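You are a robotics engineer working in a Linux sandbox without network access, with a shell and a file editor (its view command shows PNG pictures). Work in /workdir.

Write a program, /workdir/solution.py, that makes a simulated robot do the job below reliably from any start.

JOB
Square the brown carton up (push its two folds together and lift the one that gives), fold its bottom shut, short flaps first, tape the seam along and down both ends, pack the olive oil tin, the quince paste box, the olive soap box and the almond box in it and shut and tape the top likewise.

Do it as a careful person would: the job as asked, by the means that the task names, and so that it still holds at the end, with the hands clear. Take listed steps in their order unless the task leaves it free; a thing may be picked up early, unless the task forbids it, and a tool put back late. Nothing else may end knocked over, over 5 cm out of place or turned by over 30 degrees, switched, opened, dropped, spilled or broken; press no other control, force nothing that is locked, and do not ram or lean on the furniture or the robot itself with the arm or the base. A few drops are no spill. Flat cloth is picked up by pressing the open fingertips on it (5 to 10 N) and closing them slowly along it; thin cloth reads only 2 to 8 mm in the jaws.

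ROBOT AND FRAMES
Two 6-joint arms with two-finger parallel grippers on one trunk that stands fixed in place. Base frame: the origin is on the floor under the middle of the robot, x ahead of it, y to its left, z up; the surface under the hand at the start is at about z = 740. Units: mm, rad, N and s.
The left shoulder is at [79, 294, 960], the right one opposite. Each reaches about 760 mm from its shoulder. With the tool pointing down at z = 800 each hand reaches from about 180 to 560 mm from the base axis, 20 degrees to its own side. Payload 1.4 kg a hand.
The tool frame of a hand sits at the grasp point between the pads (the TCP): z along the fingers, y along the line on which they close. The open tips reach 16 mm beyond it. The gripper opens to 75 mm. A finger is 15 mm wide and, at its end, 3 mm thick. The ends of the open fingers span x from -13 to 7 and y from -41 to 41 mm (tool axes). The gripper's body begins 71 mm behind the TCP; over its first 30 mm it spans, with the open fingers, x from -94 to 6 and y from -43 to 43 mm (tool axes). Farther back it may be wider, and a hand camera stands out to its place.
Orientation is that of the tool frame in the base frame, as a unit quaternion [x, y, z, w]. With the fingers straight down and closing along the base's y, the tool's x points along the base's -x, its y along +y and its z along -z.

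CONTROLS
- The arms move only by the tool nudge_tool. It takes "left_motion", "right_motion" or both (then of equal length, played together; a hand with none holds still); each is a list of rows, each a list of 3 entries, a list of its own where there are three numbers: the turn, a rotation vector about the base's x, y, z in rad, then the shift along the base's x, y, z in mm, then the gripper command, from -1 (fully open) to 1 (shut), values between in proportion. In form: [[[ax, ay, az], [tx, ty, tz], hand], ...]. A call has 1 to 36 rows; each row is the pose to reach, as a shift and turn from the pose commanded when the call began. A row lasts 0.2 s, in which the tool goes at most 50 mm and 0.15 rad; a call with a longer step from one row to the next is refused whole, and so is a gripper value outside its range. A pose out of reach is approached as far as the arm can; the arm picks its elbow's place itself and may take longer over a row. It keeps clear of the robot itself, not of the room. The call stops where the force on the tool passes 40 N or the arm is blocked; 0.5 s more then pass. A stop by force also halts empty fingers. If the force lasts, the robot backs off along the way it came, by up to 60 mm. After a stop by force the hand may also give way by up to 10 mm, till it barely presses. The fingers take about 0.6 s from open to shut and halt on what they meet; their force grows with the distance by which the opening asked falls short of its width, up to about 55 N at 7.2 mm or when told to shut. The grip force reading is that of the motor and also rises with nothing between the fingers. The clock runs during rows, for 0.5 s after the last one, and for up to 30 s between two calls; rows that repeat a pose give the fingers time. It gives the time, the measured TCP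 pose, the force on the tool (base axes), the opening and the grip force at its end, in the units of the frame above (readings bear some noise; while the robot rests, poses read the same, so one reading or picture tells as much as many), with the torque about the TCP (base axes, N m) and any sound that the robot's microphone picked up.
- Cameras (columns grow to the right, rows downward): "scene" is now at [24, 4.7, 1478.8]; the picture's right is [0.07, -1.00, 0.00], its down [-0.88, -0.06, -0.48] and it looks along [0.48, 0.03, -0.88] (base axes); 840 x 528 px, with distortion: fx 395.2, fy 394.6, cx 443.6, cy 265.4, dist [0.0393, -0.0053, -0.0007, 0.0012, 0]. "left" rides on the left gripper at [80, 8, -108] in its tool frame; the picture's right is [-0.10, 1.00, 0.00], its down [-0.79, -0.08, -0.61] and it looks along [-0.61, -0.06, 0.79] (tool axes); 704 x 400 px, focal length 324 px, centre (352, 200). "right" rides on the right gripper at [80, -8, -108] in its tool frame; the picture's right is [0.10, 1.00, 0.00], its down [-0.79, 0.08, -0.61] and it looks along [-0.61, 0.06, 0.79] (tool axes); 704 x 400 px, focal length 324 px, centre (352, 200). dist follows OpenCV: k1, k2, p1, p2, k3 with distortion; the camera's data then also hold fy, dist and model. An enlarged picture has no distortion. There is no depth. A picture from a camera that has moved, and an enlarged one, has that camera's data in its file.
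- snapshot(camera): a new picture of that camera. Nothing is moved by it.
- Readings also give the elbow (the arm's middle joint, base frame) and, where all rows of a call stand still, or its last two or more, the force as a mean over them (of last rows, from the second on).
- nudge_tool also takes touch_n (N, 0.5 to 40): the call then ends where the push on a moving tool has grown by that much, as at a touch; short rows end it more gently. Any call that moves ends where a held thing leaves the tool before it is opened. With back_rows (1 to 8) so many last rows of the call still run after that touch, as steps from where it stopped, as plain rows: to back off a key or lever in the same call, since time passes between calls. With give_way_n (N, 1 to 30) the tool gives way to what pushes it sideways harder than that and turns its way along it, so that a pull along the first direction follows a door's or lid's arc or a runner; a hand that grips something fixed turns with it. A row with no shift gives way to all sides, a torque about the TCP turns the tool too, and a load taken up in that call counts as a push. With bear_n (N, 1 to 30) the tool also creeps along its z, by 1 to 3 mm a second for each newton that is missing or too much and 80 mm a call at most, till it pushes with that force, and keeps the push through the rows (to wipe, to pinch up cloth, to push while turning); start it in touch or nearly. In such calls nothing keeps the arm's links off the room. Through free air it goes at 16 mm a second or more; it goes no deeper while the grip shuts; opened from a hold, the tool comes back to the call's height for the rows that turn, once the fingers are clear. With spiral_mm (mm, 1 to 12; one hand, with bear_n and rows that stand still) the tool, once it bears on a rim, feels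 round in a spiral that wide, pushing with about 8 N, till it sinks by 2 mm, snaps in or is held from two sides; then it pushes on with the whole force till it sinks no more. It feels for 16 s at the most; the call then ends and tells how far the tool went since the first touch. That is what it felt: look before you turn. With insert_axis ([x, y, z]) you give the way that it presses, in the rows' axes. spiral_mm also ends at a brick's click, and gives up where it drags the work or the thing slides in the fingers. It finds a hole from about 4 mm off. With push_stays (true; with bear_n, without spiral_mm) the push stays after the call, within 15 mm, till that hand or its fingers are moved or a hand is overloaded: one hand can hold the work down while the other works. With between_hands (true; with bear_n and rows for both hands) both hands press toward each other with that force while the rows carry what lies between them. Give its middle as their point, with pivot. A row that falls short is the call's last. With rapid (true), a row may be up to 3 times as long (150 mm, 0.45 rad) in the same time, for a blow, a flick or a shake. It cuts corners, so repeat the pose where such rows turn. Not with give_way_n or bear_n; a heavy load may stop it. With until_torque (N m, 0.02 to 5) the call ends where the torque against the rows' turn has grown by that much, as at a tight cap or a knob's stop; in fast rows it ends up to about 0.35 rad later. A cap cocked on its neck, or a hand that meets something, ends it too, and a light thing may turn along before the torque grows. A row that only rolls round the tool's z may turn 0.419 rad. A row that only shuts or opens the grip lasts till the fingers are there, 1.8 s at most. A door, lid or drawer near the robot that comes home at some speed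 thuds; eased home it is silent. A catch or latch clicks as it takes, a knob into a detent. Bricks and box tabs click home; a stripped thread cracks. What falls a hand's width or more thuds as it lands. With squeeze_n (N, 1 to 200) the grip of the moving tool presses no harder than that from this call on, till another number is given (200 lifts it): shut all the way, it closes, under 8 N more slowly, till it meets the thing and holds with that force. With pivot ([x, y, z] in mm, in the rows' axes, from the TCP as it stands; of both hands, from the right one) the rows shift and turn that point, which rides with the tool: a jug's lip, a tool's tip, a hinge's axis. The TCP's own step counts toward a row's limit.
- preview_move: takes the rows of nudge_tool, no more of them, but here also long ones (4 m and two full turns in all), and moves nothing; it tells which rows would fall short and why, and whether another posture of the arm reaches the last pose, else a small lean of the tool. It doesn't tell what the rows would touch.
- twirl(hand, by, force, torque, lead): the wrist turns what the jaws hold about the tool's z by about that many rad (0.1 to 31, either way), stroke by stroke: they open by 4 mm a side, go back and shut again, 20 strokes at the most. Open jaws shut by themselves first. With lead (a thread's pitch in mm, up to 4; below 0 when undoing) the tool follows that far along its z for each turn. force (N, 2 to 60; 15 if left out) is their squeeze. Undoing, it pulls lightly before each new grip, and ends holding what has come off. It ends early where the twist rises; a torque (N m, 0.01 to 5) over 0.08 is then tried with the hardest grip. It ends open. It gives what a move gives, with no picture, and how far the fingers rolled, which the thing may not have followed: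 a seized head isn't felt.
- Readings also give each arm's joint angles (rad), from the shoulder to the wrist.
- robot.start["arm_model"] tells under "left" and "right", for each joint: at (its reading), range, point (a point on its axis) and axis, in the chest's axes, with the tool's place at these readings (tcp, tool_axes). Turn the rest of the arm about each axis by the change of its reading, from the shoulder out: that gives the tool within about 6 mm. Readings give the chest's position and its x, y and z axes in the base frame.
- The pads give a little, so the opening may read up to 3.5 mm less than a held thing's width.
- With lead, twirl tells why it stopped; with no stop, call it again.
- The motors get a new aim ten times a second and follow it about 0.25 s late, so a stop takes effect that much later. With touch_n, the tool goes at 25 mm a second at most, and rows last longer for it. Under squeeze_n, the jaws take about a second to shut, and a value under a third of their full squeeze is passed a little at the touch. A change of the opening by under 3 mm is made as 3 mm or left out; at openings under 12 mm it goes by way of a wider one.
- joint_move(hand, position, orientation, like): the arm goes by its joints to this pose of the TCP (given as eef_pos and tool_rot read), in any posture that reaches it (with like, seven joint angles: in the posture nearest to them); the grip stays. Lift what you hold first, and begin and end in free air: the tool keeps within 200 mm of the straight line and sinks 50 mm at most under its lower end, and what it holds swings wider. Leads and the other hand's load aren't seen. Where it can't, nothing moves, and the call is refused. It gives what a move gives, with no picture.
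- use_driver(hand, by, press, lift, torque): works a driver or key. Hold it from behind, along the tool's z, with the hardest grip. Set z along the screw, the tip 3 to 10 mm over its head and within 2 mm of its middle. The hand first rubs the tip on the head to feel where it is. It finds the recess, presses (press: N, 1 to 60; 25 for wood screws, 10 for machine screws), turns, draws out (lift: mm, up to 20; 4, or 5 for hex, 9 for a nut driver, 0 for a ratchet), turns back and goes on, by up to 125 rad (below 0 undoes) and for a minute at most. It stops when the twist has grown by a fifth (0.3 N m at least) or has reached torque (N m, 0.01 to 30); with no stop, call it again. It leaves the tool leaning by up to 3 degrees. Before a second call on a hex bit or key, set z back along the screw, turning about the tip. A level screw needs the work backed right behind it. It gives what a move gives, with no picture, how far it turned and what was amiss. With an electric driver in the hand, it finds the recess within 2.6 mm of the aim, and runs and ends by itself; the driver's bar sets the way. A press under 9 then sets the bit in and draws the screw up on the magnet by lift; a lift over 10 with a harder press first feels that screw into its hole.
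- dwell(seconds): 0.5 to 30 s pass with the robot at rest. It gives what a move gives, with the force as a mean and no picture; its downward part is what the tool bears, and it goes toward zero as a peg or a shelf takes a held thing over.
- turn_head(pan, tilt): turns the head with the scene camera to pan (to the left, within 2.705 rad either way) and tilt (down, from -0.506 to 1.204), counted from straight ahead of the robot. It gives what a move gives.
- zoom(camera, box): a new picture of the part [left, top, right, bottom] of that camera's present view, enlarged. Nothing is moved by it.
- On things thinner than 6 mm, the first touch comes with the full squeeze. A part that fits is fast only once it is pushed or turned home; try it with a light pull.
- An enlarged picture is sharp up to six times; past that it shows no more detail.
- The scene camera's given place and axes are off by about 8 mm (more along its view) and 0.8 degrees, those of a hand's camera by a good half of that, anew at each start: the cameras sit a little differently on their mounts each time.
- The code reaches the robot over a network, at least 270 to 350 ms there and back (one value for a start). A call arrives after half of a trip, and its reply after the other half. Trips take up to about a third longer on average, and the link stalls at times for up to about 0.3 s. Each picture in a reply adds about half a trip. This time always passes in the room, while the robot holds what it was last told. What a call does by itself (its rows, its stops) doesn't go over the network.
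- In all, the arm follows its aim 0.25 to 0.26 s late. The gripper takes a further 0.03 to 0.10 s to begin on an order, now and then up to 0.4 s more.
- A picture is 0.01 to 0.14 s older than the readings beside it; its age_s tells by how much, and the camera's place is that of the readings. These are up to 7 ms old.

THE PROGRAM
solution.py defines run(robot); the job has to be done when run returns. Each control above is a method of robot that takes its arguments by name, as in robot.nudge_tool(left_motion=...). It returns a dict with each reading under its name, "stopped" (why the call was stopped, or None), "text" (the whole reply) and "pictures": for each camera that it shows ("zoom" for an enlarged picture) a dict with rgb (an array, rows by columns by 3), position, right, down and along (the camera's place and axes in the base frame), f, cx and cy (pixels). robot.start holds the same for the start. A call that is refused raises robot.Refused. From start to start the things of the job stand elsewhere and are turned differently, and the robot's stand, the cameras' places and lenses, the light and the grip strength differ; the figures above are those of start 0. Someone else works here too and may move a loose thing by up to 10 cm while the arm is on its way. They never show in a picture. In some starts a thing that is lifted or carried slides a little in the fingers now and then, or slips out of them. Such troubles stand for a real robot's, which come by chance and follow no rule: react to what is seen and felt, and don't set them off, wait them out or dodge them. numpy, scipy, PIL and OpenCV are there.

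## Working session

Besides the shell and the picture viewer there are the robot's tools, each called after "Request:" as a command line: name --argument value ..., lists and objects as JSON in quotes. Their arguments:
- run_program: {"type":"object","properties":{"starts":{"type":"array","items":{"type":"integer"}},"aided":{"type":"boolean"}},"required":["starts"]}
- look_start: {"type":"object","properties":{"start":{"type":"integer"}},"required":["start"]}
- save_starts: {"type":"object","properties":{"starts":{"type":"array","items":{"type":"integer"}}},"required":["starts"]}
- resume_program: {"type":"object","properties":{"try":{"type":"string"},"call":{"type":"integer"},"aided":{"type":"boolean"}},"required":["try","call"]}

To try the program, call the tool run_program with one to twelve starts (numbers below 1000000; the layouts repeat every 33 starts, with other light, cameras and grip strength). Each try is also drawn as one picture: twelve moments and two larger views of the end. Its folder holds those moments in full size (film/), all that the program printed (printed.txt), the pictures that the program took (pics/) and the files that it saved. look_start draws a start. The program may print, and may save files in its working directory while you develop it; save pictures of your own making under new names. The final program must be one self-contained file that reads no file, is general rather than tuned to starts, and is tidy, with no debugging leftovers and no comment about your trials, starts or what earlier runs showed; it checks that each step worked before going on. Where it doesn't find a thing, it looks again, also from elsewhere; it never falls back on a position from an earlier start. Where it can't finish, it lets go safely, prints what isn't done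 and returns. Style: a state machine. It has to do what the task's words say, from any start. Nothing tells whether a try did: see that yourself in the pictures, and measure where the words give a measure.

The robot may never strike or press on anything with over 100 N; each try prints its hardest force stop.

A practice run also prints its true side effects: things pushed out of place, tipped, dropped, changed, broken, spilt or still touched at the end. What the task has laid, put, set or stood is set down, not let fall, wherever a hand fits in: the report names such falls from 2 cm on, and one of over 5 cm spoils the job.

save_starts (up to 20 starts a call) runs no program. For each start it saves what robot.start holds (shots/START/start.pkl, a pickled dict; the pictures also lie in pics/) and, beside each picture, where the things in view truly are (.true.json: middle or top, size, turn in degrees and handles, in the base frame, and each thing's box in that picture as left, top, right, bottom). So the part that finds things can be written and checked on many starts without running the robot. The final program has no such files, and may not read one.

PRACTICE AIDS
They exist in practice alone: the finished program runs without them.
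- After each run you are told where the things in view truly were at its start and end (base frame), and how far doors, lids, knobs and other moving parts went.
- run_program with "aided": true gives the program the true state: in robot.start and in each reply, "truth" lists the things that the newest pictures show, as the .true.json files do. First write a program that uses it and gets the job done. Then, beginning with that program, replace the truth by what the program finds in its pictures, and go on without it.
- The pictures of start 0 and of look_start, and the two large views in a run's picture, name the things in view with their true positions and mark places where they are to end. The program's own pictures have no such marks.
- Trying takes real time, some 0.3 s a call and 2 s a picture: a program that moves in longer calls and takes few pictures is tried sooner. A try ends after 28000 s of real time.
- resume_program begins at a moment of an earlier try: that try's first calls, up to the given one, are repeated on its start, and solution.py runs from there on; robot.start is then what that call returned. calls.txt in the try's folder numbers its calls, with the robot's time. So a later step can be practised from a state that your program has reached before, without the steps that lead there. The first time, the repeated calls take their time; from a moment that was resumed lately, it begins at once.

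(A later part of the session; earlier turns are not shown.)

View /workdir/m.png

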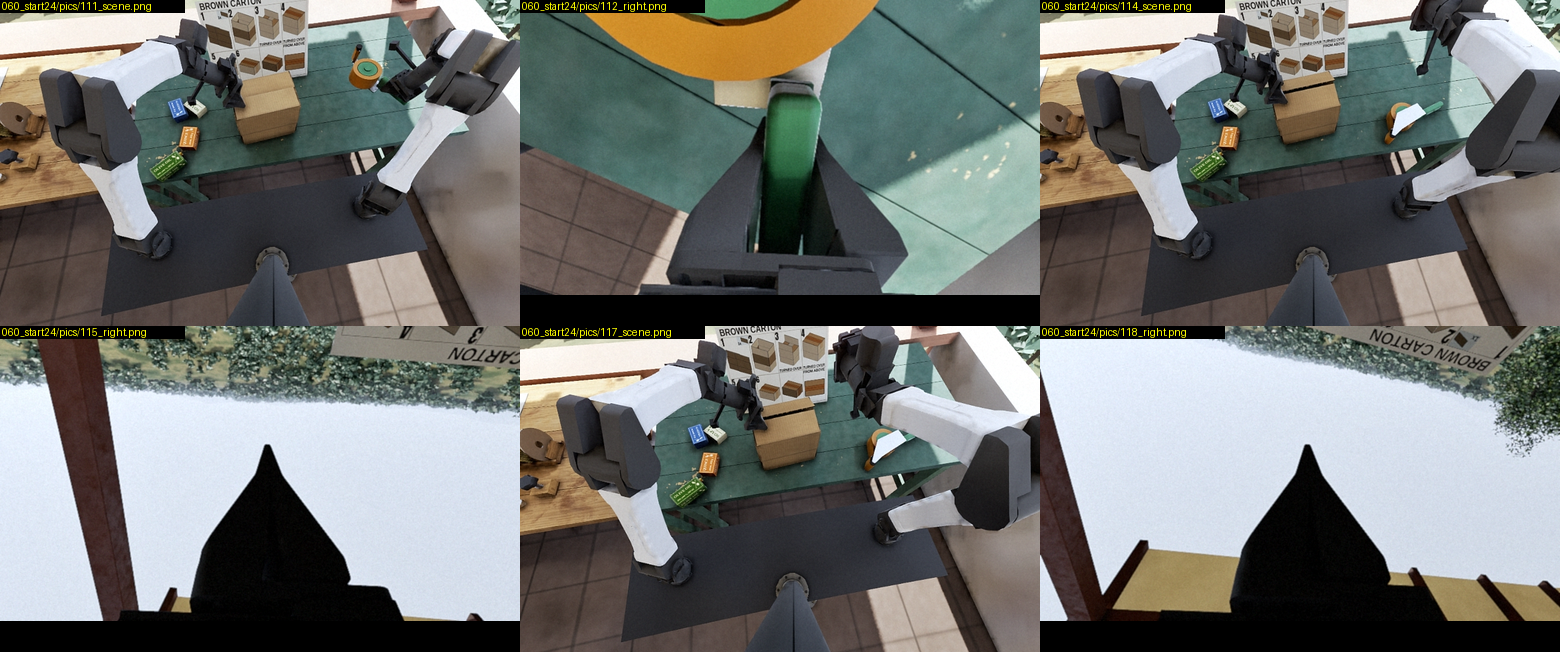

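```bash
cd /workdir; ls; ls runs | tail -5; cat dev/lib.py; cat dev/g.py; cat dev/e2.py
```

```text
__pycache__
cm
dev
lg
m.png
mk.sh
montage.py
pics
pm
runs
shots
solution.py
start0
056_start24
057_start24
058_start24
059_start24
060_start24
np.set_printoptions(suppress=True,precision=1,linewidth=170)
TABLE=740.0
OPEN,SHUT=-1.0,1.0
def A(*v): return np.array(v,float)
def unit(v): v=np.asarray(v,float); return v/np.linalg.norm(v)
def rot(axis,a): return Ro.from_rotvec(unit(axis)*a).as_matrix()
def rvec(R): return Ro.from_matrix(R).as_rotvec()
def opening(mm): return float(np.clip(1-2*mm/75.0,-1,1))
class Bot:
    def __init__(s,robot):
        s.robot=robot; s.r=robot.start; s.p={}; s.R={}; s.g={}
        for h in SIDE:
            s.sync(h); s.g[h]=opening(s.r[h+'_grip_width'])
            if s.r[h+'_grip_force']>5: s.g[h]=SHUT
    def pos(s,h): return A(*s.r[h+'_eef_pos'])
    def ori(s,h): return Ro.from_quat(s.r[h+'_tool_rot']).as_matrix()
    def force(s,h): return A(*s.r.get(h+'_mean force',s.r[h+'_contact_force']))
    def width(s,h): return s.r[h+'_grip_width']
    def joints(s,h): return np.delete(s.r[h+'_joint angles'],2)
    def sync(s,h): s.p[h]=s.pos(h); s.R[h]=s.ori(h)
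    def jump(s,h,p,R):
        s.r=s.robot.joint_move(hand=h,position=[float(v) for v in p],orientation=quat(R))
        s.p[h]=A(*p); s.R[h]=R
        if s.r['stopped']: s.sync(h); print('jump stopped',s.r['stopped'])
    def move(s,speed=150,turn=0.6,hold=0,**kw):
        """left=/right= lists of (p,R,grip) waypoints"""
        paths={h:kw.pop(h) for h in SIDE if h in kw}
        paths={h:([w] if isinstance(w,tuple) else w) for h,w in paths.items()}
        cur={h:(s.p[h],s.R[h],s.g[h]) for h in paths}; rows={h:[] for h in paths}
        for k in range(max(len(w) for w in paths.values())):
            nxt={};n=1
            for h,w in paths.items():
                t=tuple(w[min(k,len(w)-1)])+(None,None)
                nxt[h]=tuple(cur[h][i] if t[i] is None else t[i] for i in range(3))
                n=max(n,np.linalg.norm(nxt[h][0]-cur[h][0])/min(speed*0.2,49),np.linalg.norm(rvec(nxt[h][1]@cur[h][1].T))/min(turn*0.2,0.147))
            n=int(np.ceil(n-1e-6))
            for h in paths:
                v=rvec(nxt[h][1]@cur[h][1].T)
                for i in range(1,n+1):
                    rows[h].append((cur[h][0]+(nxt[h][0]-cur[h][0])*i/n,Ro.from_rotvec(v*i/n).as_matrix()@cur[h][1],nxt[h][2]))
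            cur=nxt
        for h in rows: rows[h]+=[rows[h][-1]]*hold
        for h in rows:
            m=min(ik(h,w[0],w[1])[1] for w in rows[h])
            if m<0.02: print('!! reach',h,round(m,2),rows[h][-1][0])
        n=len(next(iter(rows.values())))
        for i in range(0,n,36):
            args={h+'_motion':[[rvec(R@s.R[h].T).tolist(),(p-s.p[h]).tolist(),float(g)] for p,R,g in w[i:i+36]] for h,w in rows.items()}
            s.r=s.robot.nudge_tool(**args,**kw)
            for h,w in rows.items(): s.p[h],s.R[h],s.g[h]=w[i:i+36][-1]
            extra=[l for l in s.r['text'].split('\n') if not l.startswith(('stops so','t:','left_','right_','chest','head pan','left joints','right joints'))]
            if extra: print('  >>',[e[:100] if 'reach' not in e else e for e in extra])
            pass
            if s.r['stopped']:
                for h in SIDE: s.sync(h)
                return s.r['stopped']
    def settle(s,n=2,tol=2.0,**want):
        for _ in range(n):
            e={h:(w[0]-s.pos(h),w[1]@s.ori(h).T) for h,w in want.items()}
            if max(np.linalg.norm(d) for d,_ in e.values())<tol: return
            s.move(**{h:(s.p[h]+d,D@s.R[h]) for h,(d,D) in e.items()},hold=1)
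    def show(s,tag,*hs):
        for h in hs or SIDE:
            print(f"{tag} t{s.r['t']:.0f} {h[0]} p{s.pos(h)} e{s.pos(h)-s.p[h]} a{np.degrees(rvec(s.ori(h)@s.R[h].T))} F{s.force(h)} w{s.width(h)}")
    def snap(s,cam='scene'):
        r=s.robot.snapshot(camera=cam); s.last_t=r.get('t',s.r['t']); s.truth={t['name']:t for t in r.get('truth',[])} if isinstance(r.get('truth'),list) else {t['name']:t for t in r.get('truth',{}).get('things',[])}
        return r['pictures'][cam]
    def carton(s,tag=''):
        o=[]
        for n,t in s.truth.items():
            if n=='brown carton': o.insert(0,f"c{t['centre']} y{t['yaw']} t{t['tilt']}")
            elif 'now' in t: o.append(''.join(w[0] for w in n.split()[2:])+f"={t['now']:.0f}")
        print('   ',tag,' '.join(o))
def tip(p,R,d=16): return np.asarray(p,float)-R[:,2]*d
def jac(hand,q):
    p,R,_=fk(hand,q); J=np.zeros((6,6))
    for i in range(6):
        d=np.zeros(6); d[i]=1e-5
        p2,R2,_=fk(hand,q+d); J[:3,i]=(p2-p)/1e-2; J[3:,i]=rvec(R2@R.T)/1e-5
    return J
def lagrec(b):
    with open('lag.jsonl','a') as f:
        for h in SIDE:
            q=ik(h,b.p[h],b.R[h])[0]
            if q is not None: f.write(json.dumps([h,q.tolist(),b.joints(h).tolist(),b.force(h).tolist(),b.r[h+'_torque']])+'\n')
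STIFF=np.array([80,80,80,10,10,10.])
def press(hand,p,R,F,at=None):
    """commanded pose that makes the tool at (p,R) push with F at the point `at` (default: the fingertips)"""
    q,m=ik(hand,p,R)
    assert q is not None,(hand,p,R)
    arm=(R[:,2]*14 if at is None else np.asarray(at)-p)/1000
    F=np.asarray(F,float)
    return fk(hand,q+jac(hand,q).T@np.r_[F,np.cross(arm,F)]/STIFF)[:2]
import pickle, glob
class Counted:
    """dev only: counts calls and stores the commanded pose so that a resumed try knows it"""
    def __init__(s,robot): s._r=robot; s.start=robot.start; s.Refused=robot.Refused
    def __getattr__(s,n): return getattr(s._r,n)
def mark(b,tag):
    print('MARK',tag,'t',b.last_t)
    pickle.dump((b.p,b.R,b.g,getattr(b,'mem',{})),open(f'mark_{b.last_t:.1f}.pkl','wb'))
def restore(b,run):
    fs=sorted(glob.glob(f'/workdir/runs/{run}_*/mark_*.pkl'),key=lambda f:abs(float(f.split('_')[-1][:-4])-b.r['t']))
    b.p,b.R,b.g,b.mem=pickle.load(open(fs[0],'rb')); print('restored',fs[0][14:],b.r['t'])
TAU=np.radians(15); GH=180.
GP=A(GH,38,6); GR=frame([-np.sin(TAU),0,np.cos(TAU)],y=[0,-1,0])
def gunR(psi,al):
    t=A(np.cos(psi),np.sin(psi),0); al=np.radians(al); h=t*np.cos(al)+Z*np.sin(al); m=-t*np.sin(al)+Z*np.cos(al)
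    return np.array([h,m,np.cross(h,m)]).T
def lying(yaw):
    h=-A(np.cos(yaw),np.sin(yaw),0); m=A(-np.sin(yaw),np.cos(yaw),0)
    return np.array([h,m,np.cross(h,m)]).T
def load(hand,p,R,loads):
    """commanded pose for the tool at (p,R) pushing with forces at points"""
    q,m=ik(hand,p,R); assert q is not None,(hand,p,R)
    w=sum(np.r_[np.asarray(F,float),np.cross((np.asarray(at)-p)/1000,F)] for F,at in loads)
    return fk(hand,q+jac(hand,q).T@w/STIFF)[:2]
GW=4.3
def gunpose(roller,G,F=(0,0,0),w=1):
    return load('right',roller+G@GP,G@GR,[(F,roller),(Z*GW*w,roller+G@A(130,45,0))])
def roller_now(b):
    G=b.ori('right')@GR.T; return b.pos('right')-G@GP,G
def gshow(b,tag):
    r,G=roller_now(b); print(f"{tag} t{b.r['t']:.0f} roller{r} al{np.degrees(np.arctan2(G[2,0],G[2,1])):.1f} k{G[:,2]*100} F{b.force('right')} T{A(*b.r['right_torque'])*10} w{b.width('right')}")
def gun_pick(b,c,yaw):
    L=lying(yaw); roller=A(c[0],c[1],769)-L@A(141,51,0); p=roller+L@GP
    for d in np.arange(0,0.6,0.02):
        R=Rz(d)@L@GR
        if min(ik('right',p+Z*z,R)[1] for z in (0,100))>0.05: break
    print('misalign',d,ik('right',p,R))
    b.move(right=jpath(b,'right',p+Z*100,R,OPEN,10),turn=0.73)
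    b.move(right=(p,),speed=100,hold=1); b.settle(right=(p,R)); print(p); b.show('at','right'); b.snap('right')
    b.move(right=(None,None,SHUT),hold=4,squeeze_n=200); b.show('shut','right'); b.snap('right')
    b.move(right=load('right',p+Z*100,R,[(Z*GW,roller+Z*100+L@A(130,45,0))]),speed=100,hold=2); b.show('up','right'); gshow(b,'up'); b.snap(); print(b.truth.get('green tape gun')); b.snap('right')
    b.mem['gun']=(p,R)
def tape_tools(c,yaw,zt):
    Yw=Rz(yaw); O=A(c[0],c[1],zt)
    def at(y,z,al,F=(0,0,0),x=0): return gunpose(O+Yw@A(x,y,z),gunR(yaw+np.pi/2,al),Yw@A(*F))+(SHUT,)
    return at
def run(robot):
    b=Bot(robot); restore(b,'058'); b.snap(); c,yaw=A(484.5,-64),np.radians(5)
    b.move(right=jpath(b,'right',A(380,-330,1050),Rp(60)))
    gun_pick(b,A(520,-512),np.radians(15))
    at=tape_tools(c,yaw,918)
    b.move(right=jpath(b,'right',*at(-330,0,70),12),hold=2); gshow(b,'swung'); b.snap(); print(b.truth.get('green tape gun')); b.snap('right')
    b.move(right=at(-165,-55,80),hold=2); gshow(b,'before'); b.snap(); b.carton(); print(b.truth.get('green tape gun')); b.snap('right'); mark(b,'gun')
```

```bash
cd /workdir; cat dev/x.py; cat dev/kin.py; cat dev/head.py; cat mk.sh lg pm cm
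```

```text
Z=A(0,0,1);X=A(1,0,0);Y=A(0,1,0)
def T(b,n): return b.truth['brown carton'+(' '+n if n else '')]
def clampR(hand,pitch,beta=1.0,Yw=np.eye(3)):
    n=A(0,-SIDE[hand],0); d=A(np.cos(pitch),0,-np.sin(pitch))
    return Yw@frame(n*np.sin(beta)+d*np.cos(beta),x=n)
def jpath(b,hand,p,R,g=None,n=8):
    q0=ik(hand,b.p[hand],b.R[hand])[0]; q1,m=ik(hand,p,R)
    if m<0.02: print('!! jpath',hand,m)
    return [fk(hand,q0+(q1-q0)*t)[:2]+(g,) for t in np.linspace(0,1,n+1)[1:]]
def square(b,overs=(142,)):
    tl,tr,F=0.7,0.0,24
    b.snap(); c=A(*T(b,'')['centre']); a=np.radians(T(b,'')['yaw']); u=A(np.cos(a),np.sin(a),0)
    Yw=Rz(a+np.pi/2)
    RL=Yw@Rx(-tl)@DOWN; RR=Yw@Rx(tr)@DOWN
    pl=c-u*125; pr=c+u*275; pl[2]=pr[2]=770
    b.move(left=[(tip(pl,RL)+Z*50,RL,SHUT),(tip(pl,RL),)],right=[(tip(pr,RR)+Z*50,RR,SHUT),(tip(pr,RR),)],hold=1)
    for h in SIDE:
        b.move(**{h:(b.p[h]-[0,0,45],)},speed=20,touch_n=5); b.show('touch',h)
    L0,R0=b.p['left']+u*14,b.p['right']-u*14
    b.move(left=press('left',L0,RL,u*3+[0,0,-3]),right=press('right',R0,RR,-u*3+[0,0,-1]),speed=40,hold=1)
    b.move(left=press('left',L0,RL,u*F+[0,0,-3]),right=press('right',R0,RR,-u*F),speed=60,hold=1); b.show('push')
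    b.move(right=press('right',R0+[0,0,35],RR,-u*F+[0,0,2]),speed=30,hold=1); b.show('lift')
    b.snap(); b.carton()
    c=A(*T(b,'')['centre']); H=c+u*110+[0,0,2]
    def at(deg,k=1,off=0):
        th=np.radians(deg); R=Yw@Rx(-np.interp(deg,[60,120],[0,0.5]))@Ry(-np.interp(deg,[30,100],[0,0.55]))@DOWN
        e=u*np.cos(th)+Z*np.sin(th); t=-u*np.sin(th)+Z*np.cos(th)
        p=H+e*152+R[:,2]*np.interp(deg,[20,90],[10,16])-R[:,1]*(8+off)
        F=-e*np.interp(deg,[20,50,90,115,140],[10,5,3,5,3])+t*np.interp(deg,[90,115],[1.5,2.5])
        return press('right',tip(p,R),R,F*k)
    RL2=Yw@Rx(-1.1)@DOWN; Lt=L0+RL[:,2]*16
    b.move(left=press('left',L0,RL,u*10+[0,0,-3]),right=at(22),speed=60)
    b.move(left=press('left',L0,RL,u*5+[0,0,-3]),right=[at(d) for d in (30,40,50)],speed=60)
    b.move(left=press('left',tip(Lt,RL2),RL2,u*2+[0,0,-3]),right=[at(d) for d in (60,70,80,90)],speed=80)
    b.move(right=[at(d) for d in (100,110,122)],speed=80)
    b.move(left=[(b.p['left']-u*20+Z*15,),(b.p['left']-u*170+Z*80,)])
    b.move(right=[at(d) for d in np.linspace(122,overs[0],5)],speed=60,hold=2); b.snap(); b.carton('over'); b.show('over','right')
    b.move(right=[at(d,0) for d in np.linspace(overs[0],70,7)[1:]]+[at(70,0,30)],speed=80,hold=2); b.snap(); b.carton('free')
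def turn(b,c,yaw,z1,F=6):
    """c: middle of the walls; lifts and turns near side up; z1: height of middle afterwards"""
    Yw=Rz(yaw); p0,p1=np.radians(25),np.radians(115)
    def pose(h,pitch,cc,gap,F):
        R=clampR(h,pitch,1.0,Yw); n=Yw@A(0,-SIDE[h],0)
        return press(h,tip(cc-n*(113+gap),R,17),R,n*F)+(OPEN,)
    b.move(**{h:jpath(b,h,*pose(h,p0,c+Z*60,50,0)) for h in SIDE})
    b.move(**{h:pose(h,p0,c,15,0) for h in SIDE},hold=1); b.show('beside'); b.snap(); b.carton()
    b.move(**{h:pose(h,p0,c,0,F) for h in SIDE},speed=40,hold=1); b.show('clamp'); b.snap(); b.carton()
    up=A(c[0],c[1],TABLE+165)
    b.move(**{h:[pose(h,p0,up,0,F)]+[pose(h,p,up,0,F) for p in np.linspace(p0,p1,7)[1:4]] for h in SIDE},speed=80,turn=0.4); b.snap(); b.carton('mid')
    b.move(**{h:[pose(h,p,up,0,F) for p in np.linspace(p0,p1,7)[4:]] for h in SIDE},speed=80,turn=0.4,hold=1); b.show('turned'); b.snap(); b.carton('turned')
    dn=A(c[0],c[1],z1)
    b.move(**{h:pose(h,p1,dn,0,F) for h in SIDE},speed=40,hold=1); b.show('down'); b.snap(); b.carton('down')
    b.move(**{h:[pose(h,p1,dn,0,0),pose(h,p1,dn,40,0)] for h in SIDE},speed=60,hold=1); b.snap(); b.carton('free')
def Rp(p): return Ry(-(np.pi/2-np.radians(p)))@DOWN
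def stand(b,c,yaw,cf,yaw1=0,sq=8):
    """c: middle of the lying sleeve; cf: middle (x,y) of the standing one"""
    Yw=Rz(yaw); c=A(c[0],c[1],TABLE)
    def near(h,back,up): 
        R=Yw@Rp(20); return tip(c+Yw@A(-92-back,111.5*SIDE[h],64+up),R),R
    b.move(**{h:jpath(b,h,*near(h,42,110),opening(45)) for h in SIDE})
    b.move(**{h:[near(h,40,10),near(h,0,0)] for h in SIDE},speed=100,hold=1); b.show('at')
    b.move(**{h:(None,None,SHUT) for h in SIDE},hold=3,squeeze_n=sq); b.show('shut'); b.snap(); b.carton('shut')
    if min(b.width(h) for h in SIDE)<1.5: raise SystemExit('missed')
    P0=c+Yw@A(120,0,0); P1=A(cf[0],cf[1],TABLE)-Rz(yaw1)@X*77
    def pose(h,rho,pitch,lift=0):
        t=min(rho/55,1); W=Rz(yaw+(yaw1-yaw)*t); R=W@Rp(pitch)
        g=P0+(P1-P0)*t+W@Ry(np.radians(rho))@A(-215,111.5*SIDE[h],68)+Z*lift
        return tip(g,R),R
    b.move(**{h:[pose(h,r,20+r,np.interp(r,[0,10,45,55],[5,15,15,-2])) for r in np.linspace(0,55,8)] for h in SIDE},speed=100,turn=0.4,hold=1); b.show('55'); b.snap(); b.carton('55')
    for h in SIDE:
        b.move(**{h:[(None,None,opening(20))]*3+[pose(h,55,38,-2),(None,None,SHUT)]},hold=4); b.show('regrip',h)
    b.snap(); b.carton('regripped')
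    b.move(**{h:[pose(h,r,r-17,-2) for r in np.linspace(55,90,5)] for h in SIDE},speed=80,hold=1); b.show('90'); b.snap(); b.carton('90')
    b.move(**{h:(None,None,opening(45)) for h in SIDE},hold=3,squeeze_n=200)
    W=Rz(yaw1)
    b.move(**{h:[(b.p[h]+W@[-25,0,70],W@Rp(58)),(b.p[h]+W@[-40,70*SIDE[h],70],W@Rp(50))] for h in SIDE},speed=80,hold=1); b.snap(); b.carton('free')
def finger(h,t,least=0.0,margin=0.2):
    """the most upright tool that reaches t with its tips"""
    d=A(t[0]-60,t[1]-300*SIDE[h],0); d=unit(d)
    for tilt in np.arange(least,1.2,0.05):
        R=rot(np.cross(d,Z),tilt)@Rz(np.arctan2(d[1],d[0]))@DOWN
        if ik(h,tip(t,R),R)[1]>margin: break
    return tip(t,R),R
def drag(b,c,yaw,c1,yaw1,F=5):
    def pts(t):
        m=c+(c1-c)*t; a=yaw+(yaw1-yaw)*t; u=A(np.cos(a),np.sin(a),0)
        return {'left':m-u*60,'right':m+u*180}
    def pose(h,t,z,F):
        q=pts(t)[h]; p,R=finger(h,A(q[0],q[1],z),0.3); return press(h,p,R,-Z*F)+(SHUT,)
    b.move(**{h:jpath(b,h,*pose(h,0,830,0)) for h in SIDE})
    b.move(**{h:pose(h,0,750,F) for h in SIDE},speed=80,hold=1); b.show('on')
    b.move(**{h:[pose(h,t,750,F) for t in np.linspace(0,1,6)[1:]] for h in SIDE},speed=80,hold=1); b.show('dragged')
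    b.move(**{h:pose(h,1,850,0) for h in SIDE},speed=100); b.snap(); b.carton('dragged')
def park(b,name,to):
    t=b.truth[name]; c=A(*t['centre']); a=(t['yaw']+90)%180-90; R=Rz(np.radians(a))@DOWN
    b.move(left=[(c+Z*100,R,OPEN),(c+Z*10,)],hold=1)
    b.move(left=(None,None,SHUT),hold=4,squeeze_n=20)
    d=A(to[0],to[1],c[2])
    b.move(left=[(c+Z*65,),(d+Z*65,),(d+Z*8,)],hold=1)
    b.move(left=(None,None,OPEN),hold=3,squeeze_n=200); b.move(left=(b.p['left']+Z*100,))
def mid(b):
    """middle of the standing carton and its yaw from the truth"""
    f,k=A(*T(b,'')['centre']),A(*T(b,'back wall')['centre'])
    return (f+k)/2,np.radians(T(b,'')['yaw']+90)
def sideR(h,beta,lean=0.0):
    """tool pointing inward and down, camera outward, fingers closing along x"""
    return Ry(-lean)@frame(A(0,-SIDE[h]*np.sin(beta),-np.cos(beta)),x=Y*SIDE[h])
def carton_tools(c,yaw,zh):
    Yw=Rz(yaw); O=A(c[0],c[1],zh)
    def put(h,p,R,F=(0,0,0),w=0,which=0):
        """the near (-1) or far (1) fingertip, or their middle, at p (carton axes)"""
        R=Yw@R; p=O+Yw@np.asarray(p,float); s=np.sign(R[:,1]@Yw@X)
        t=p-R[:,1]*s*which*(w/2+1.5)
        return press(h,tip(t,R),R,Yw@np.asarray(F,float),p)+(opening(w),)
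    return put
def arc(hinge,n,deg,r,off=0):
    a=np.radians(deg); out=Z*np.sin(a)-n*np.cos(a)
    return hinge+(Z*np.cos(a)+n*np.sin(a))*r+out*(4+off),out
def shorts(b,c,yaw,zh,over=130):
    put=carton_tools(c,yaw,zh)
    def pose(h,deg,F=0,off=0,r=58):
        n=-Y*SIDE[h]; p,out=arc(-n*112-Z*3.5,n,deg,r,off)
        return put(h,p,sideR(h,np.interp(deg,[0,45,90,135],[0.9,0.75,0.55,0.45]),np.interp(deg,[0,90],[0.35,0.12])),-out*F)
    b.move(**{h:[(b.p[h]+[0,SIDE[h]*50,10],)] for h in SIDE})
    b.move(**{h:jpath(b,h,*pose(h,0,0,30)) for h in SIDE},hold=1)
    b.move(**{h:[pose(h,d,np.interp(d,[0,40],[2,4])) for d in np.linspace(0,over,10)] for h in SIDE},speed=80,hold=12); b.snap(); b.carton('over')
    b.move(**{h:[pose(h,d) for d in np.linspace(over,90,4)]+[pose(h,90,0,50,20)] for h in SIDE},speed=100,hold=1); b.snap(); b.carton('free')
def crease(b,c,yaw,zh):
    put=carton_tools(c,yaw,zh); B=0.88
    def fork(h,x,z,lean,w,F=0,back=0,which=-1,y=80):
        R=sideR(h,B,lean); return put(h,A(x,y*SIDE[h],z)-R[:,2]*back,R,-Z*F,w,which)
    b.move(**{h:[fork(h,45,5,0.3,75,0,75)] for h in SIDE},hold=1)
    b.move(**{h:[fork(h,45,5,0.3,75)]+[fork(h,np.interp(t,[0,0.25],[50,63]),np.interp(t,[0.5,1],[-10,-4]),np.interp(t,[0,0.6,1],[0.3,0.85,1.2]),np.interp(t,[0,0.25,0.75],[75,62,10]),2) for t in np.linspace(0,1,16)] for h in SIDE},speed=80,hold=2); b.snap(); b.carton('pinch'); b.show('pinch')
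def longs(b,c,yaw,zh,ys=78):
    put=carton_tools(c,yaw,zh); B=0.88
    def grip(h,deg,r,beta,w,F=0,back=0):
        R=sideR(h,beta,np.radians(deg+2)); p,out=arc(A(77,ys*SIDE[h],0),-X,deg,r,-4); return put(h,p-R[:,2]*back,R,-Z*F,w)
    b.move(right=grip('right',59,10,B,0),hold=3,squeeze_n=12)
    b.move(left=[grip('left',59,10,B,18),grip('left',59,20,1.25,18),grip('left',59,46,1.25,18)],speed=60)
    b.move(left=(None,None,SHUT),hold=4,squeeze_n=12); b.snap(); b.carton('shallow'); b.show('shallow')
    b.move(right=[grip('right',59,12,B,24)]*2+[grip('right',56,20,1.1,30,0,10),grip('right',56,25,1.1,36,0,80)],speed=80,squeeze_n=200); b.snap(); b.carton('out')
    b.move(left=[grip('left',d,46,1.25,0,F) for d,F in ((62,3),(67,4),(72,5))],speed=60,hold=1); b.snap(); b.carton('72'); b.show('72','left')
    def far(deg,lean,w,F=0,beta=B):
        p,out=arc(A(77,ys,0),-X,deg,46); return put('left',p,sideR('left',beta,lean),-Z*F,w,1)
    b.move(left=[far(np.interp(t,[0,0.5,1],[72,74,90]),np.interp(t,[0,0.5,1],[1.25,0.4,-0.12]),np.interp(t,[0,0.45],[8,46]),np.interp(t,[0,0.5,1],[6,7,11]),np.interp(t,[0.3,0.8],[1.25,B])) for t in np.linspace(0,1,15)],speed=80,hold=1,squeeze_n=200); b.snap(); b.carton('far'); b.show('far','left')
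    b.move(left=[far(90,-0.12,w,11) for w in np.linspace(40,0,6)])
    def near(deg,F=0,off=0,y=ys-60,r=54):
        p,out=arc(A(-77,y,0),X,deg,r,off); return put('right',p,sideR('right',B,np.interp(deg,[0,90],[0.7,0.25])),-out*F)
    b.move(right=[near(0,0,35,-170),near(0,0,25)],speed=140)
    b.move(right=[near(d,np.interp(d,[0,40],[2,4])) for d in np.linspace(0,45,4)],speed=80,hold=1); b.snap(); b.carton('45')
    b.move(right=[near(d,np.interp(d,[45,90],[4,8])) for d in np.linspace(45,90,4)],speed=80,hold=1); b.snap(); b.carton('90'); b.show('90')
    hold=put('left',A(0,ys,4),sideR('left',B),-Z*14,60)
    b.move(left=[far(90,-0.12,w,11) for w in np.linspace(10,60,6)]+[hold],speed=80,hold=1)
    b.move(right=[near(90,0,15),near(90,0,70,-150)],speed=100,hold=1); b.snap(); b.carton('held'); b.show('held','left')
def opposed(b,c,yaw,zh,Fs=(2,5),degs=np.linspace(0,90,10),ys=22,r=56):
    put=carton_tools(c,yaw,zh)
    def pose(h,deg,F=0,off=0,y=ys):
        s=SIDE[h]; p,out=arc(A(77*s,y*s,0),-X*s,deg,r,off)
        lean=-s*np.interp(deg,[0,90],[0.4,0.15])
        if h=='right': return put(h,p,Rp(np.interp(deg,[0,90],[35,55])),-out*F,30)
        return put(h,p,sideR(h,0.85,lean),-out*F)
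    return pose
def swing(b,c,yaw,c1,yaw1,zh,h='left'):
    def pose(t,w,back=0):
        put=carton_tools(A(*c[:2])+(A(*c1[:2])-A(*c[:2]))*t,yaw+(yaw1-yaw)*t,zh); R=sideR(h,0.85)
        return put(h,A(-77,0,45)-R[:,2]*back,R,w=w)
    b.move(**{h:jpath(b,h,*pose(0,50,70))+[pose(0,50)]},hold=1)
    b.move(**{h:pose(0,0)},hold=4,squeeze_n=15)
    b.move(**{h:[pose(t,0) for t in np.linspace(0,1,6)[1:]]},speed=80,turn=0.4,hold=1)
    b.move(**{h:[pose(1,40)]*3+[pose(1,40,70)]},squeeze_n=200); b.snap(); b.carton('swung'); b.want=(c1,yaw1)
def aim(az,beta,lean=0.0):
    return Rz(np.radians(az))@Rx(np.radians(lean))@Ry(-np.radians(beta))@DOWN
def shorts(b,c,yaw,zh,over=152):
    put=carton_tools(c,yaw,zh); I=np.interp
    def pose(h,deg,F=0,off=0,r=None):
        n=-Y*SIDE[h]; p,out=arc(-n*112-Z*3.5,n,deg,r or I(deg,[90,150],[56,46]),off)
        az=-90 if h=='left' else I(deg,[0,90],[55,65])
        return put(h,p,aim(az,I(deg,[0,45,90,150],[52,43,32,18])),-out*F)
    b.move(**{h:jpath(b,h,*pose(h,0,0,30)) for h in SIDE},hold=1)
    b.move(**{h:[pose(h,d,I(d,[0,15,50,90,150],[0,6,5,4,6])) for d in np.linspace(0,over,12)] for h in SIDE},speed=80,hold=15); b.snap(); b.carton('over'); b.show('over')
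    b.move(**{h:[pose(h,d) for d in np.linspace(over,90,4)]+[pose(h,80,0,60,30)] for h in SIDE},speed=100,hold=1); b.snap(); b.carton('free')
def shut(b,c,yaw,zh,B=76):
    put=carton_tools(c,yaw,zh); I=np.interp
    def pinch(deg,w,F=0,Fx=0,back=0):
        p,out=arc(A(77,85+back,0),-X,deg,34,-4); return put('left',p,Ry(-np.radians(deg))@aim(-90,B),-Z*F-X*Fx-Y*F*0.08,w)
    def prod(x,y,z,F=0): return put('right',A(x,y,z),aim(80,55),-Z*F)
    def near(deg,F=0,off=0,y=55,r=48,down=0):
        p,out=arc(A(-77,y,0),X,deg,r,off); return put('right',p,aim(0,I(deg,[0,90],[55,48])),-out*F-Z*down)
    b.move(left=jpath(b,'left',*pinch(0,50,back=65)),right=jpath(b,'right',*prod(-20,-62,45)),hold=1)
    b.move(left=pinch(0,50),right=prod(-20,-62,20),speed=80,hold=1)
    b.move(left=pinch(0,0),hold=4,squeeze_n=40)
    b.move(left=pinch(0,0,7),right=prod(-20,-62,-12,2),speed=80,hold=1); b.snap(); b.carton('pinch'); b.show('pinch')
    b.move(left=[pinch(d,0,7) for d in np.linspace(0,84,8)[1:]]+[pinch(84,0,8)],speed=80,turn=0.5,hold=1); b.snap(); b.carton('rolled'); b.show('rolled','left')
    b.move(right=[prod(-20,-70,60),near(0,0,0,-60,140),near(0,0,50,-20,130),near(0,0,35,20,70),near(0,0,25)],hold=1)
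    ds=[0,5,10,15,20,35,50,65]; Fs=[0,4,8,12,15,11,8,6]; ff=[0,3,7,10,10,7,5,3]
    b.move(right=[near(d,F) for d,F in zip(ds,Fs)],left=[pinch(84,0,8,F) for F in ff],speed=60,hold=10); b.snap(); b.carton('near'); b.show('near')
    b.move(right=near(65,0,down=6),left=[pinch(84,0,6),pinch(60,0,4),pinch(46,0,1)],speed=100,hold=1)
    b.move(left=pinch(46,30),hold=3,squeeze_n=200); b.move(left=pinch(46,30,back=60),right=near(90,0,down=10,y=40),hold=8); b.snap(); b.carton('out')
    b.move(right=[near(90,0,0),near(60,0,5),near(45,0,55)],speed=100,hold=1); b.snap(); b.carton('free')
def astride(b,c,yaw,zh,y=70,F=14):
    put=carton_tools(c,yaw,zh)
    def at(x,z,F=0): return put('left',A(x,y,z),aim(-90,50),-Z*F,75)
    b.move(left=jpath(b,'left',*at(-5,90)),hold=1)
    b.move(left=[at(-5,45),at(0,8,6),at(0,4,F)],speed=80,hold=1); b.snap(); b.carton('astride'); b.show('astride','left')
import numpy as np
from scipy.spatial.transform import Rotation as Ro
SIDE={'left':1.0,'right':-1.0}
LO=np.array([-2.583,-1.536,0.035,-1.536,0.035,-2.059]); HI=np.array([3.019,2.059,3.054,1.536,3.107,2.059])
L1=264.0; L2=np.hypot(245,60); BEND=np.arctan2(60,245); L3=74.0
def Rz(a): c,s=np.cos(a),np.sin(a); return np.array([[c,-s,0],[s,c,0],[0,0,1.]])
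def Ry(a): c,s=np.cos(a),np.sin(a); return np.array([[c,0,s],[0,1.,0],[-s,0,c]])
def Rx(a): c,s=np.cos(a),np.sin(a); return np.array([[1.,0,0],[0,c,-s],[0,s,c]])
def fk(hand,q):
    """q: six joints. returns tcp,R,points (shoulder, elbow, wrist pitch, wrist centre)"""
    sg=-SIDE[hand]
    A=Rz(sg*q[0]); S=np.array([60,300*SIDE[hand],960.])+A@[20,0,0]
    E=S+A@Ry(q[1])@[0,0,L1]
    W4=E+A@Ry(q[1]+q[2]-BEND)@[0,0,L2]
    B=A@Ry(q[1]+q[2]+q[3])
    W=W4+B@[0,0,L3]
    R=B@Rx(sg*(q[4]-np.pi/2))@Rz(sg*q[5])
    return W+R@[44,0,166.3],R,[S,E,W4,W]
def ik(hand,p,R):
    """returns q, margin (rad; <0 out of range)"""
    sg=-SIDE[hand]
    W=np.asarray(p,float)-R@[44,0,166.3]
    d=W-[60,300*SIDE[hand],960.]
    psi=np.arctan2(d[1],d[0])
    M=Rz(-psi)@R
    z=M[:,2]
    phi=np.arctan2(z[0],z[2])
    if phi<-1.0: phi+=2*np.pi
    yaw=-np.arcsin(np.clip(z[1],-1,1))
    N=Rx(-yaw)@Ry(-phi)@M
    roll=np.arctan2(N[1,0],N[0,0])
    r=np.hypot(d[0],d[1])-20-L3*np.sin(phi); h=d[2]-L3*np.cos(phi)
    D=np.hypot(r,h)
    c=(D*D-L1*L1-L2*L2)/(2*L1*L2)
    if c>1: return None,-(D-L1-L2)/100-0.01
    g=np.arccos(max(c,-1))
    q2=np.arctan2(r,h)-np.arctan2(L2*np.sin(g),L1+L2*np.cos(g))
    q3=g+BEND
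    q=np.array([sg*psi,q2,q3,phi-q2-q3,sg*yaw+np.pi/2,sg*roll])
    return q,min(np.min(q-LO),np.min(HI-q),g)
def frame(z,y=None,x=None):
    z=np.array(z,float);z/=np.linalg.norm(z)
    if y is not None:
        y=np.array(y,float);y=y-z*(y@z);y/=np.linalg.norm(y);x=np.cross(y,z)
    else:
        x=np.array(x,float);x=x-z*(x@z);x/=np.linalg.norm(x);y=np.cross(z,x)
    return np.array([x,y,z]).T
DOWN=frame([0,0,-1],[0,1,0])
if __name__=='__main__':
    import pickle
    np.set_printoptions(suppress=True,precision=3,linewidth=150)
    for i in [0,1,15]:
        s=pickle.load(open(f'shots/{i}/start.pkl','rb'))
        for h in ['left','right']:
            m=s['arm_model'][h]
            q=np.delete(m['at'],2)
            p,R,_=fk(h,q)
            print(p-np.array(m['tcp'])-[0,0,960],np.abs(R.T-m['tool_axes']).max(),ik(h,p,R)[0]-q)
            # random check against product of exponentials
            q=LO+(HI-LO)*np.random.rand(6)
            Rr=np.eye(3);t=np.zeros(3)
            for pp,a,q0,qi in zip(m['point'],m['axis'],m['at'],np.insert(q,2,0)):
                Ri=Ro.from_rotvec(np.array(a)*(qi-q0)).as_matrix(); t=Rr@(pp-Ri@pp)+t;Rr=Rr@Ri
            p,R,_=fk(h,q)
            print('  ',p-(Rr@m['tcp']+t)-[0,0,960],np.abs(R-Rr@np.array(m['tool_axes']).T).max())
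    print(ik('right',[150,-100,1050],DOWN))
import json, os, time
def proj(p,X):
    d=np.array(X,float)-np.array(p['position'])
    z=d@np.array(p['along'])
    return p['cx']+p['f']*(d@np.array(p['right']))/z, p['cy']+p['f']*(d@np.array(p['down']))/z
def zoomat(robot,cam,p,X,w):
    u,v=proj(p,X)
    H,W=p['rgb'].shape[:2]
    h=w*H/W
    u=min(max(u,w/2),W-w/2); v=min(max(v,h/2),H-h/2)
    return robot.zoom(camera=cam,box=[int(u-w/2),int(v-h/2),int(u+w/2),int(v+h/2)])
def quat(R): return [float(v) for v in Ro.from_matrix(R).as_quat()]
def jm(robot,hand,p,R):
    print('jm',hand,p,ik(hand,p,R))
    return robot.joint_move(hand=hand,position=[float(v) for v in p],orientation=quat(R))
def camrot(hand):
    s=SIDE[hand]
    a=np.array([-0.61,-0.06*s,0.79]);a/=np.linalg.norm(a)
    r=np.array([-0.10*s,1.0,0.0]);r-=a*(r@a);r/=np.linalg.norm(r)
    return np.array([r,np.cross(a,r),a]).T, np.array([80,8*s,-108.])
def viewpose(hand,eye,target,zmin=830):
    """tool pose with the camera at eye looking at target (target in upper part of the picture)"""
    C,t=camrot(hand)
    eye=np.array(eye,float);a=np.array(target,float)-eye;a/=np.linalg.norm(a)
    best=None
    for roll in np.arange(0,6.28,0.1):
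      for off in [0.15,0.3]:
        F=frame(a,x=[0.3,0.2,0.9])@Rz(roll)@Rx(-off)
        R=F@C.T;p=eye-R@t
        q,m=ik(hand,p,R)
        if q is None: continue
        pts=[p+R@v for v in ([0,41,16],[0,-41,16],[-94,43,-71],[-94,-43,-71],[100,0,-110],[-80,0,-200])]
        if min(v[2] for v in pts)<zmin: continue
        if best is None or m>best[0]: best=(m,p,R)
    return best
import builtins
def print(*a):
    with open('log.txt','a') as f: builtins.print(*a,file=f)
#!/bin/bash
# usage: mk.sh parts...   builds solution.py for experiments
cd /workdir
( sed '/^if __name__/,$d' dev/kin.py; for f in "$@"; do cat dev/$f.py; done ) > solution.py
python3 -m py_compile solution.py
#!/bin/bash
d=$(ls -d /workdir/runs/* | tail -1); echo $d; cat $d/log.txt | cut -c1-220 | tail -${1:-60}
#!/bin/bash
# pm n cols width [pattern]: montage of last n pictures of last run
d=$(ls -d /workdir/runs/* | tail -1); python3 /workdir/montage.py /workdir/m.png ${2:-3} ${3:-520} $(ls $d/pics/*.png | grep -v 000_ | grep "${4:-png}" | tail -${1:-9})
#!/bin/bash
# cm n cols l t r b [scale]: montage of crops of the last n scene pictures of the last run
python3 - "$@" <<'P'
import sys,glob
from PIL import Image,ImageDraw
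n,cols,l,t,r,b=map(int,sys.argv[1:7]); k=float(sys.argv[7]) if len(sys.argv)>7 else 1.3
d=sorted(glob.glob('/workdir/runs/*'))[-1]; fs=sorted(glob.glob(d+'/pics/*_scene.png'))[-n:]
w,h=int((r-l)*k),int((b-t)*k); M=Image.new('RGB',(w*cols,h*((len(fs)+cols-1)//cols)))
for i,f in enumerate(fs):
    im=Image.open(f).convert('RGB').crop((l,t,r,b)).resize((w,h),Image.BICUBIC); ImageDraw.Draw(im).text((2,2),f[-13:-10],fill='yellow'); M.paste(im,(i%cols*w,i//cols*h))
M.save('/workdir/m.png')
P
```

```bash
cd /workdir; ./lg 30; ls runs/060_start24 runs/060_start24/film runs/060_start24/pics | head -60; tail -22 runs/060_start24/calls.txt | cut -c1-250; cat runs/060_start24/printed.txt | tail -20
```

```text
/workdir/runs/060_start24
restored 058_start24/mark_172.8.pkl 173.1
misalign 0.22 (array([-0.7,  0.9,  1.5,  0.6,  1.3,  2. ]), np.float64(0.05092119058220401))
[ 485.7 -534.7  763. ]
at t187 r p[ 485.7 -533.7  761. ] e[6.5 2.1 9.4] a[-0.7  0.6 -0.3] F[0.5 1.2 0.7] w74.9
shut t190 r p[ 485.6 -538.   761.4] e[ 6.4 -2.2  9.8] a[-1.5  0.3 -0.5] F[-0.5  0.6  0.5] w21.8
up t193 r p[ 488.5 -534.3  860.9] e[-12.    2.  -24.8] a[-0.2  6.5 -0.8] F[-1.1  0.7 -5.8] w21.8
up t193 roller[ 666.  -485.5  862.1] al79.9 k[  -2.5   -0.8 -100. ] F[-1.1  0.7 -5.8] T[-2.1  2.1 -0.4] w21.8
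{'name': 'green tape gun', 'centre': [528.0, -496.0, 866.0], 'size': [307.0, 125.0, 58.0], 'yaw': 26.0, 'tilt': 2, 'foot_top_z': [832.0, 899.0], 'handles': [[451.0, -553.0, 868.0]]}
  >> ['stopped in row 32 (right hand): the held thing left the tool; the commanded pose is now the measured']
swung t201 roller[ 532.4 -352.8  920.3] al88.8 k[99.9 -5.3 -1. ] F[-0.9  0.3 -1.3] T[ 0.1 -0.1 -0.2] w0.0
None
before t204 roller[ 534.  -222.1  904.3] al80.6 k[98.8  8.6 13.2] F[2.6 0.6 1.6] T[ 0.1  0.2 -0.4] w0.0
     c[408.0, -68.0, 866.0] y-85.0 t90 lbf=94 fbf=69 lw=87 bbf=68 bw=93 rbf=94 ltf=0 ftf=0 rw=87
None
MARK gun t 204.4
runs/060_start24:
calls.txt
film
film.png
log.txt
mark_204.4.pkl
pics
printed.txt
solution.py

runs/060_start24/film:
00_173s.png
01_173s.png
02_173s.png
03_174s.png
04_185s.png
05_185s.png
06_193s.png
07_193s.png
08_201s.png
09_205s.png
10_205s.png
11_205s.png

runs/060_start24/pics:
099_scene.json
099_scene.png
100_scene.json
100_scene.png
107_right.json
107_right.png
109_right.json
109_right.png
111_scene.json
111_scene.png
112_right.json
112_right.png
114_scene.json
114_scene.png
115_right.json
115_right.png
117_scene.json
117_scene.png
118_right.json
118_right.png
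68 166.6 s snapshot
69 169.4 s nudge_tool
70 172.8 s nudge_tool
71 173.1 s snapshot
72 173.6 s snapshot
73 177.7 s nudge_tool
74 182.6 s nudge_tool
75 184.6 s nudge_tool
76 185.8 s nudge_tool
77 187.0 s nudge_tool
78 187.3 s snapshot
79 189.6 s nudge_tool
80 189.9 s snapshot
81 192.7 s nudge_tool
82 193.0 s snapshot
83 193.4 s snapshot
84 201.1 s nudge_tool
85 201.4 s snapshot
86 201.8 s snapshot
87 204.4 s nudge_tool
88 204.7 s snapshot
89 205.1 s snapshot
```

```bash
cd /workdir; ./pm 9 3 520
```

```text
(no output)
```

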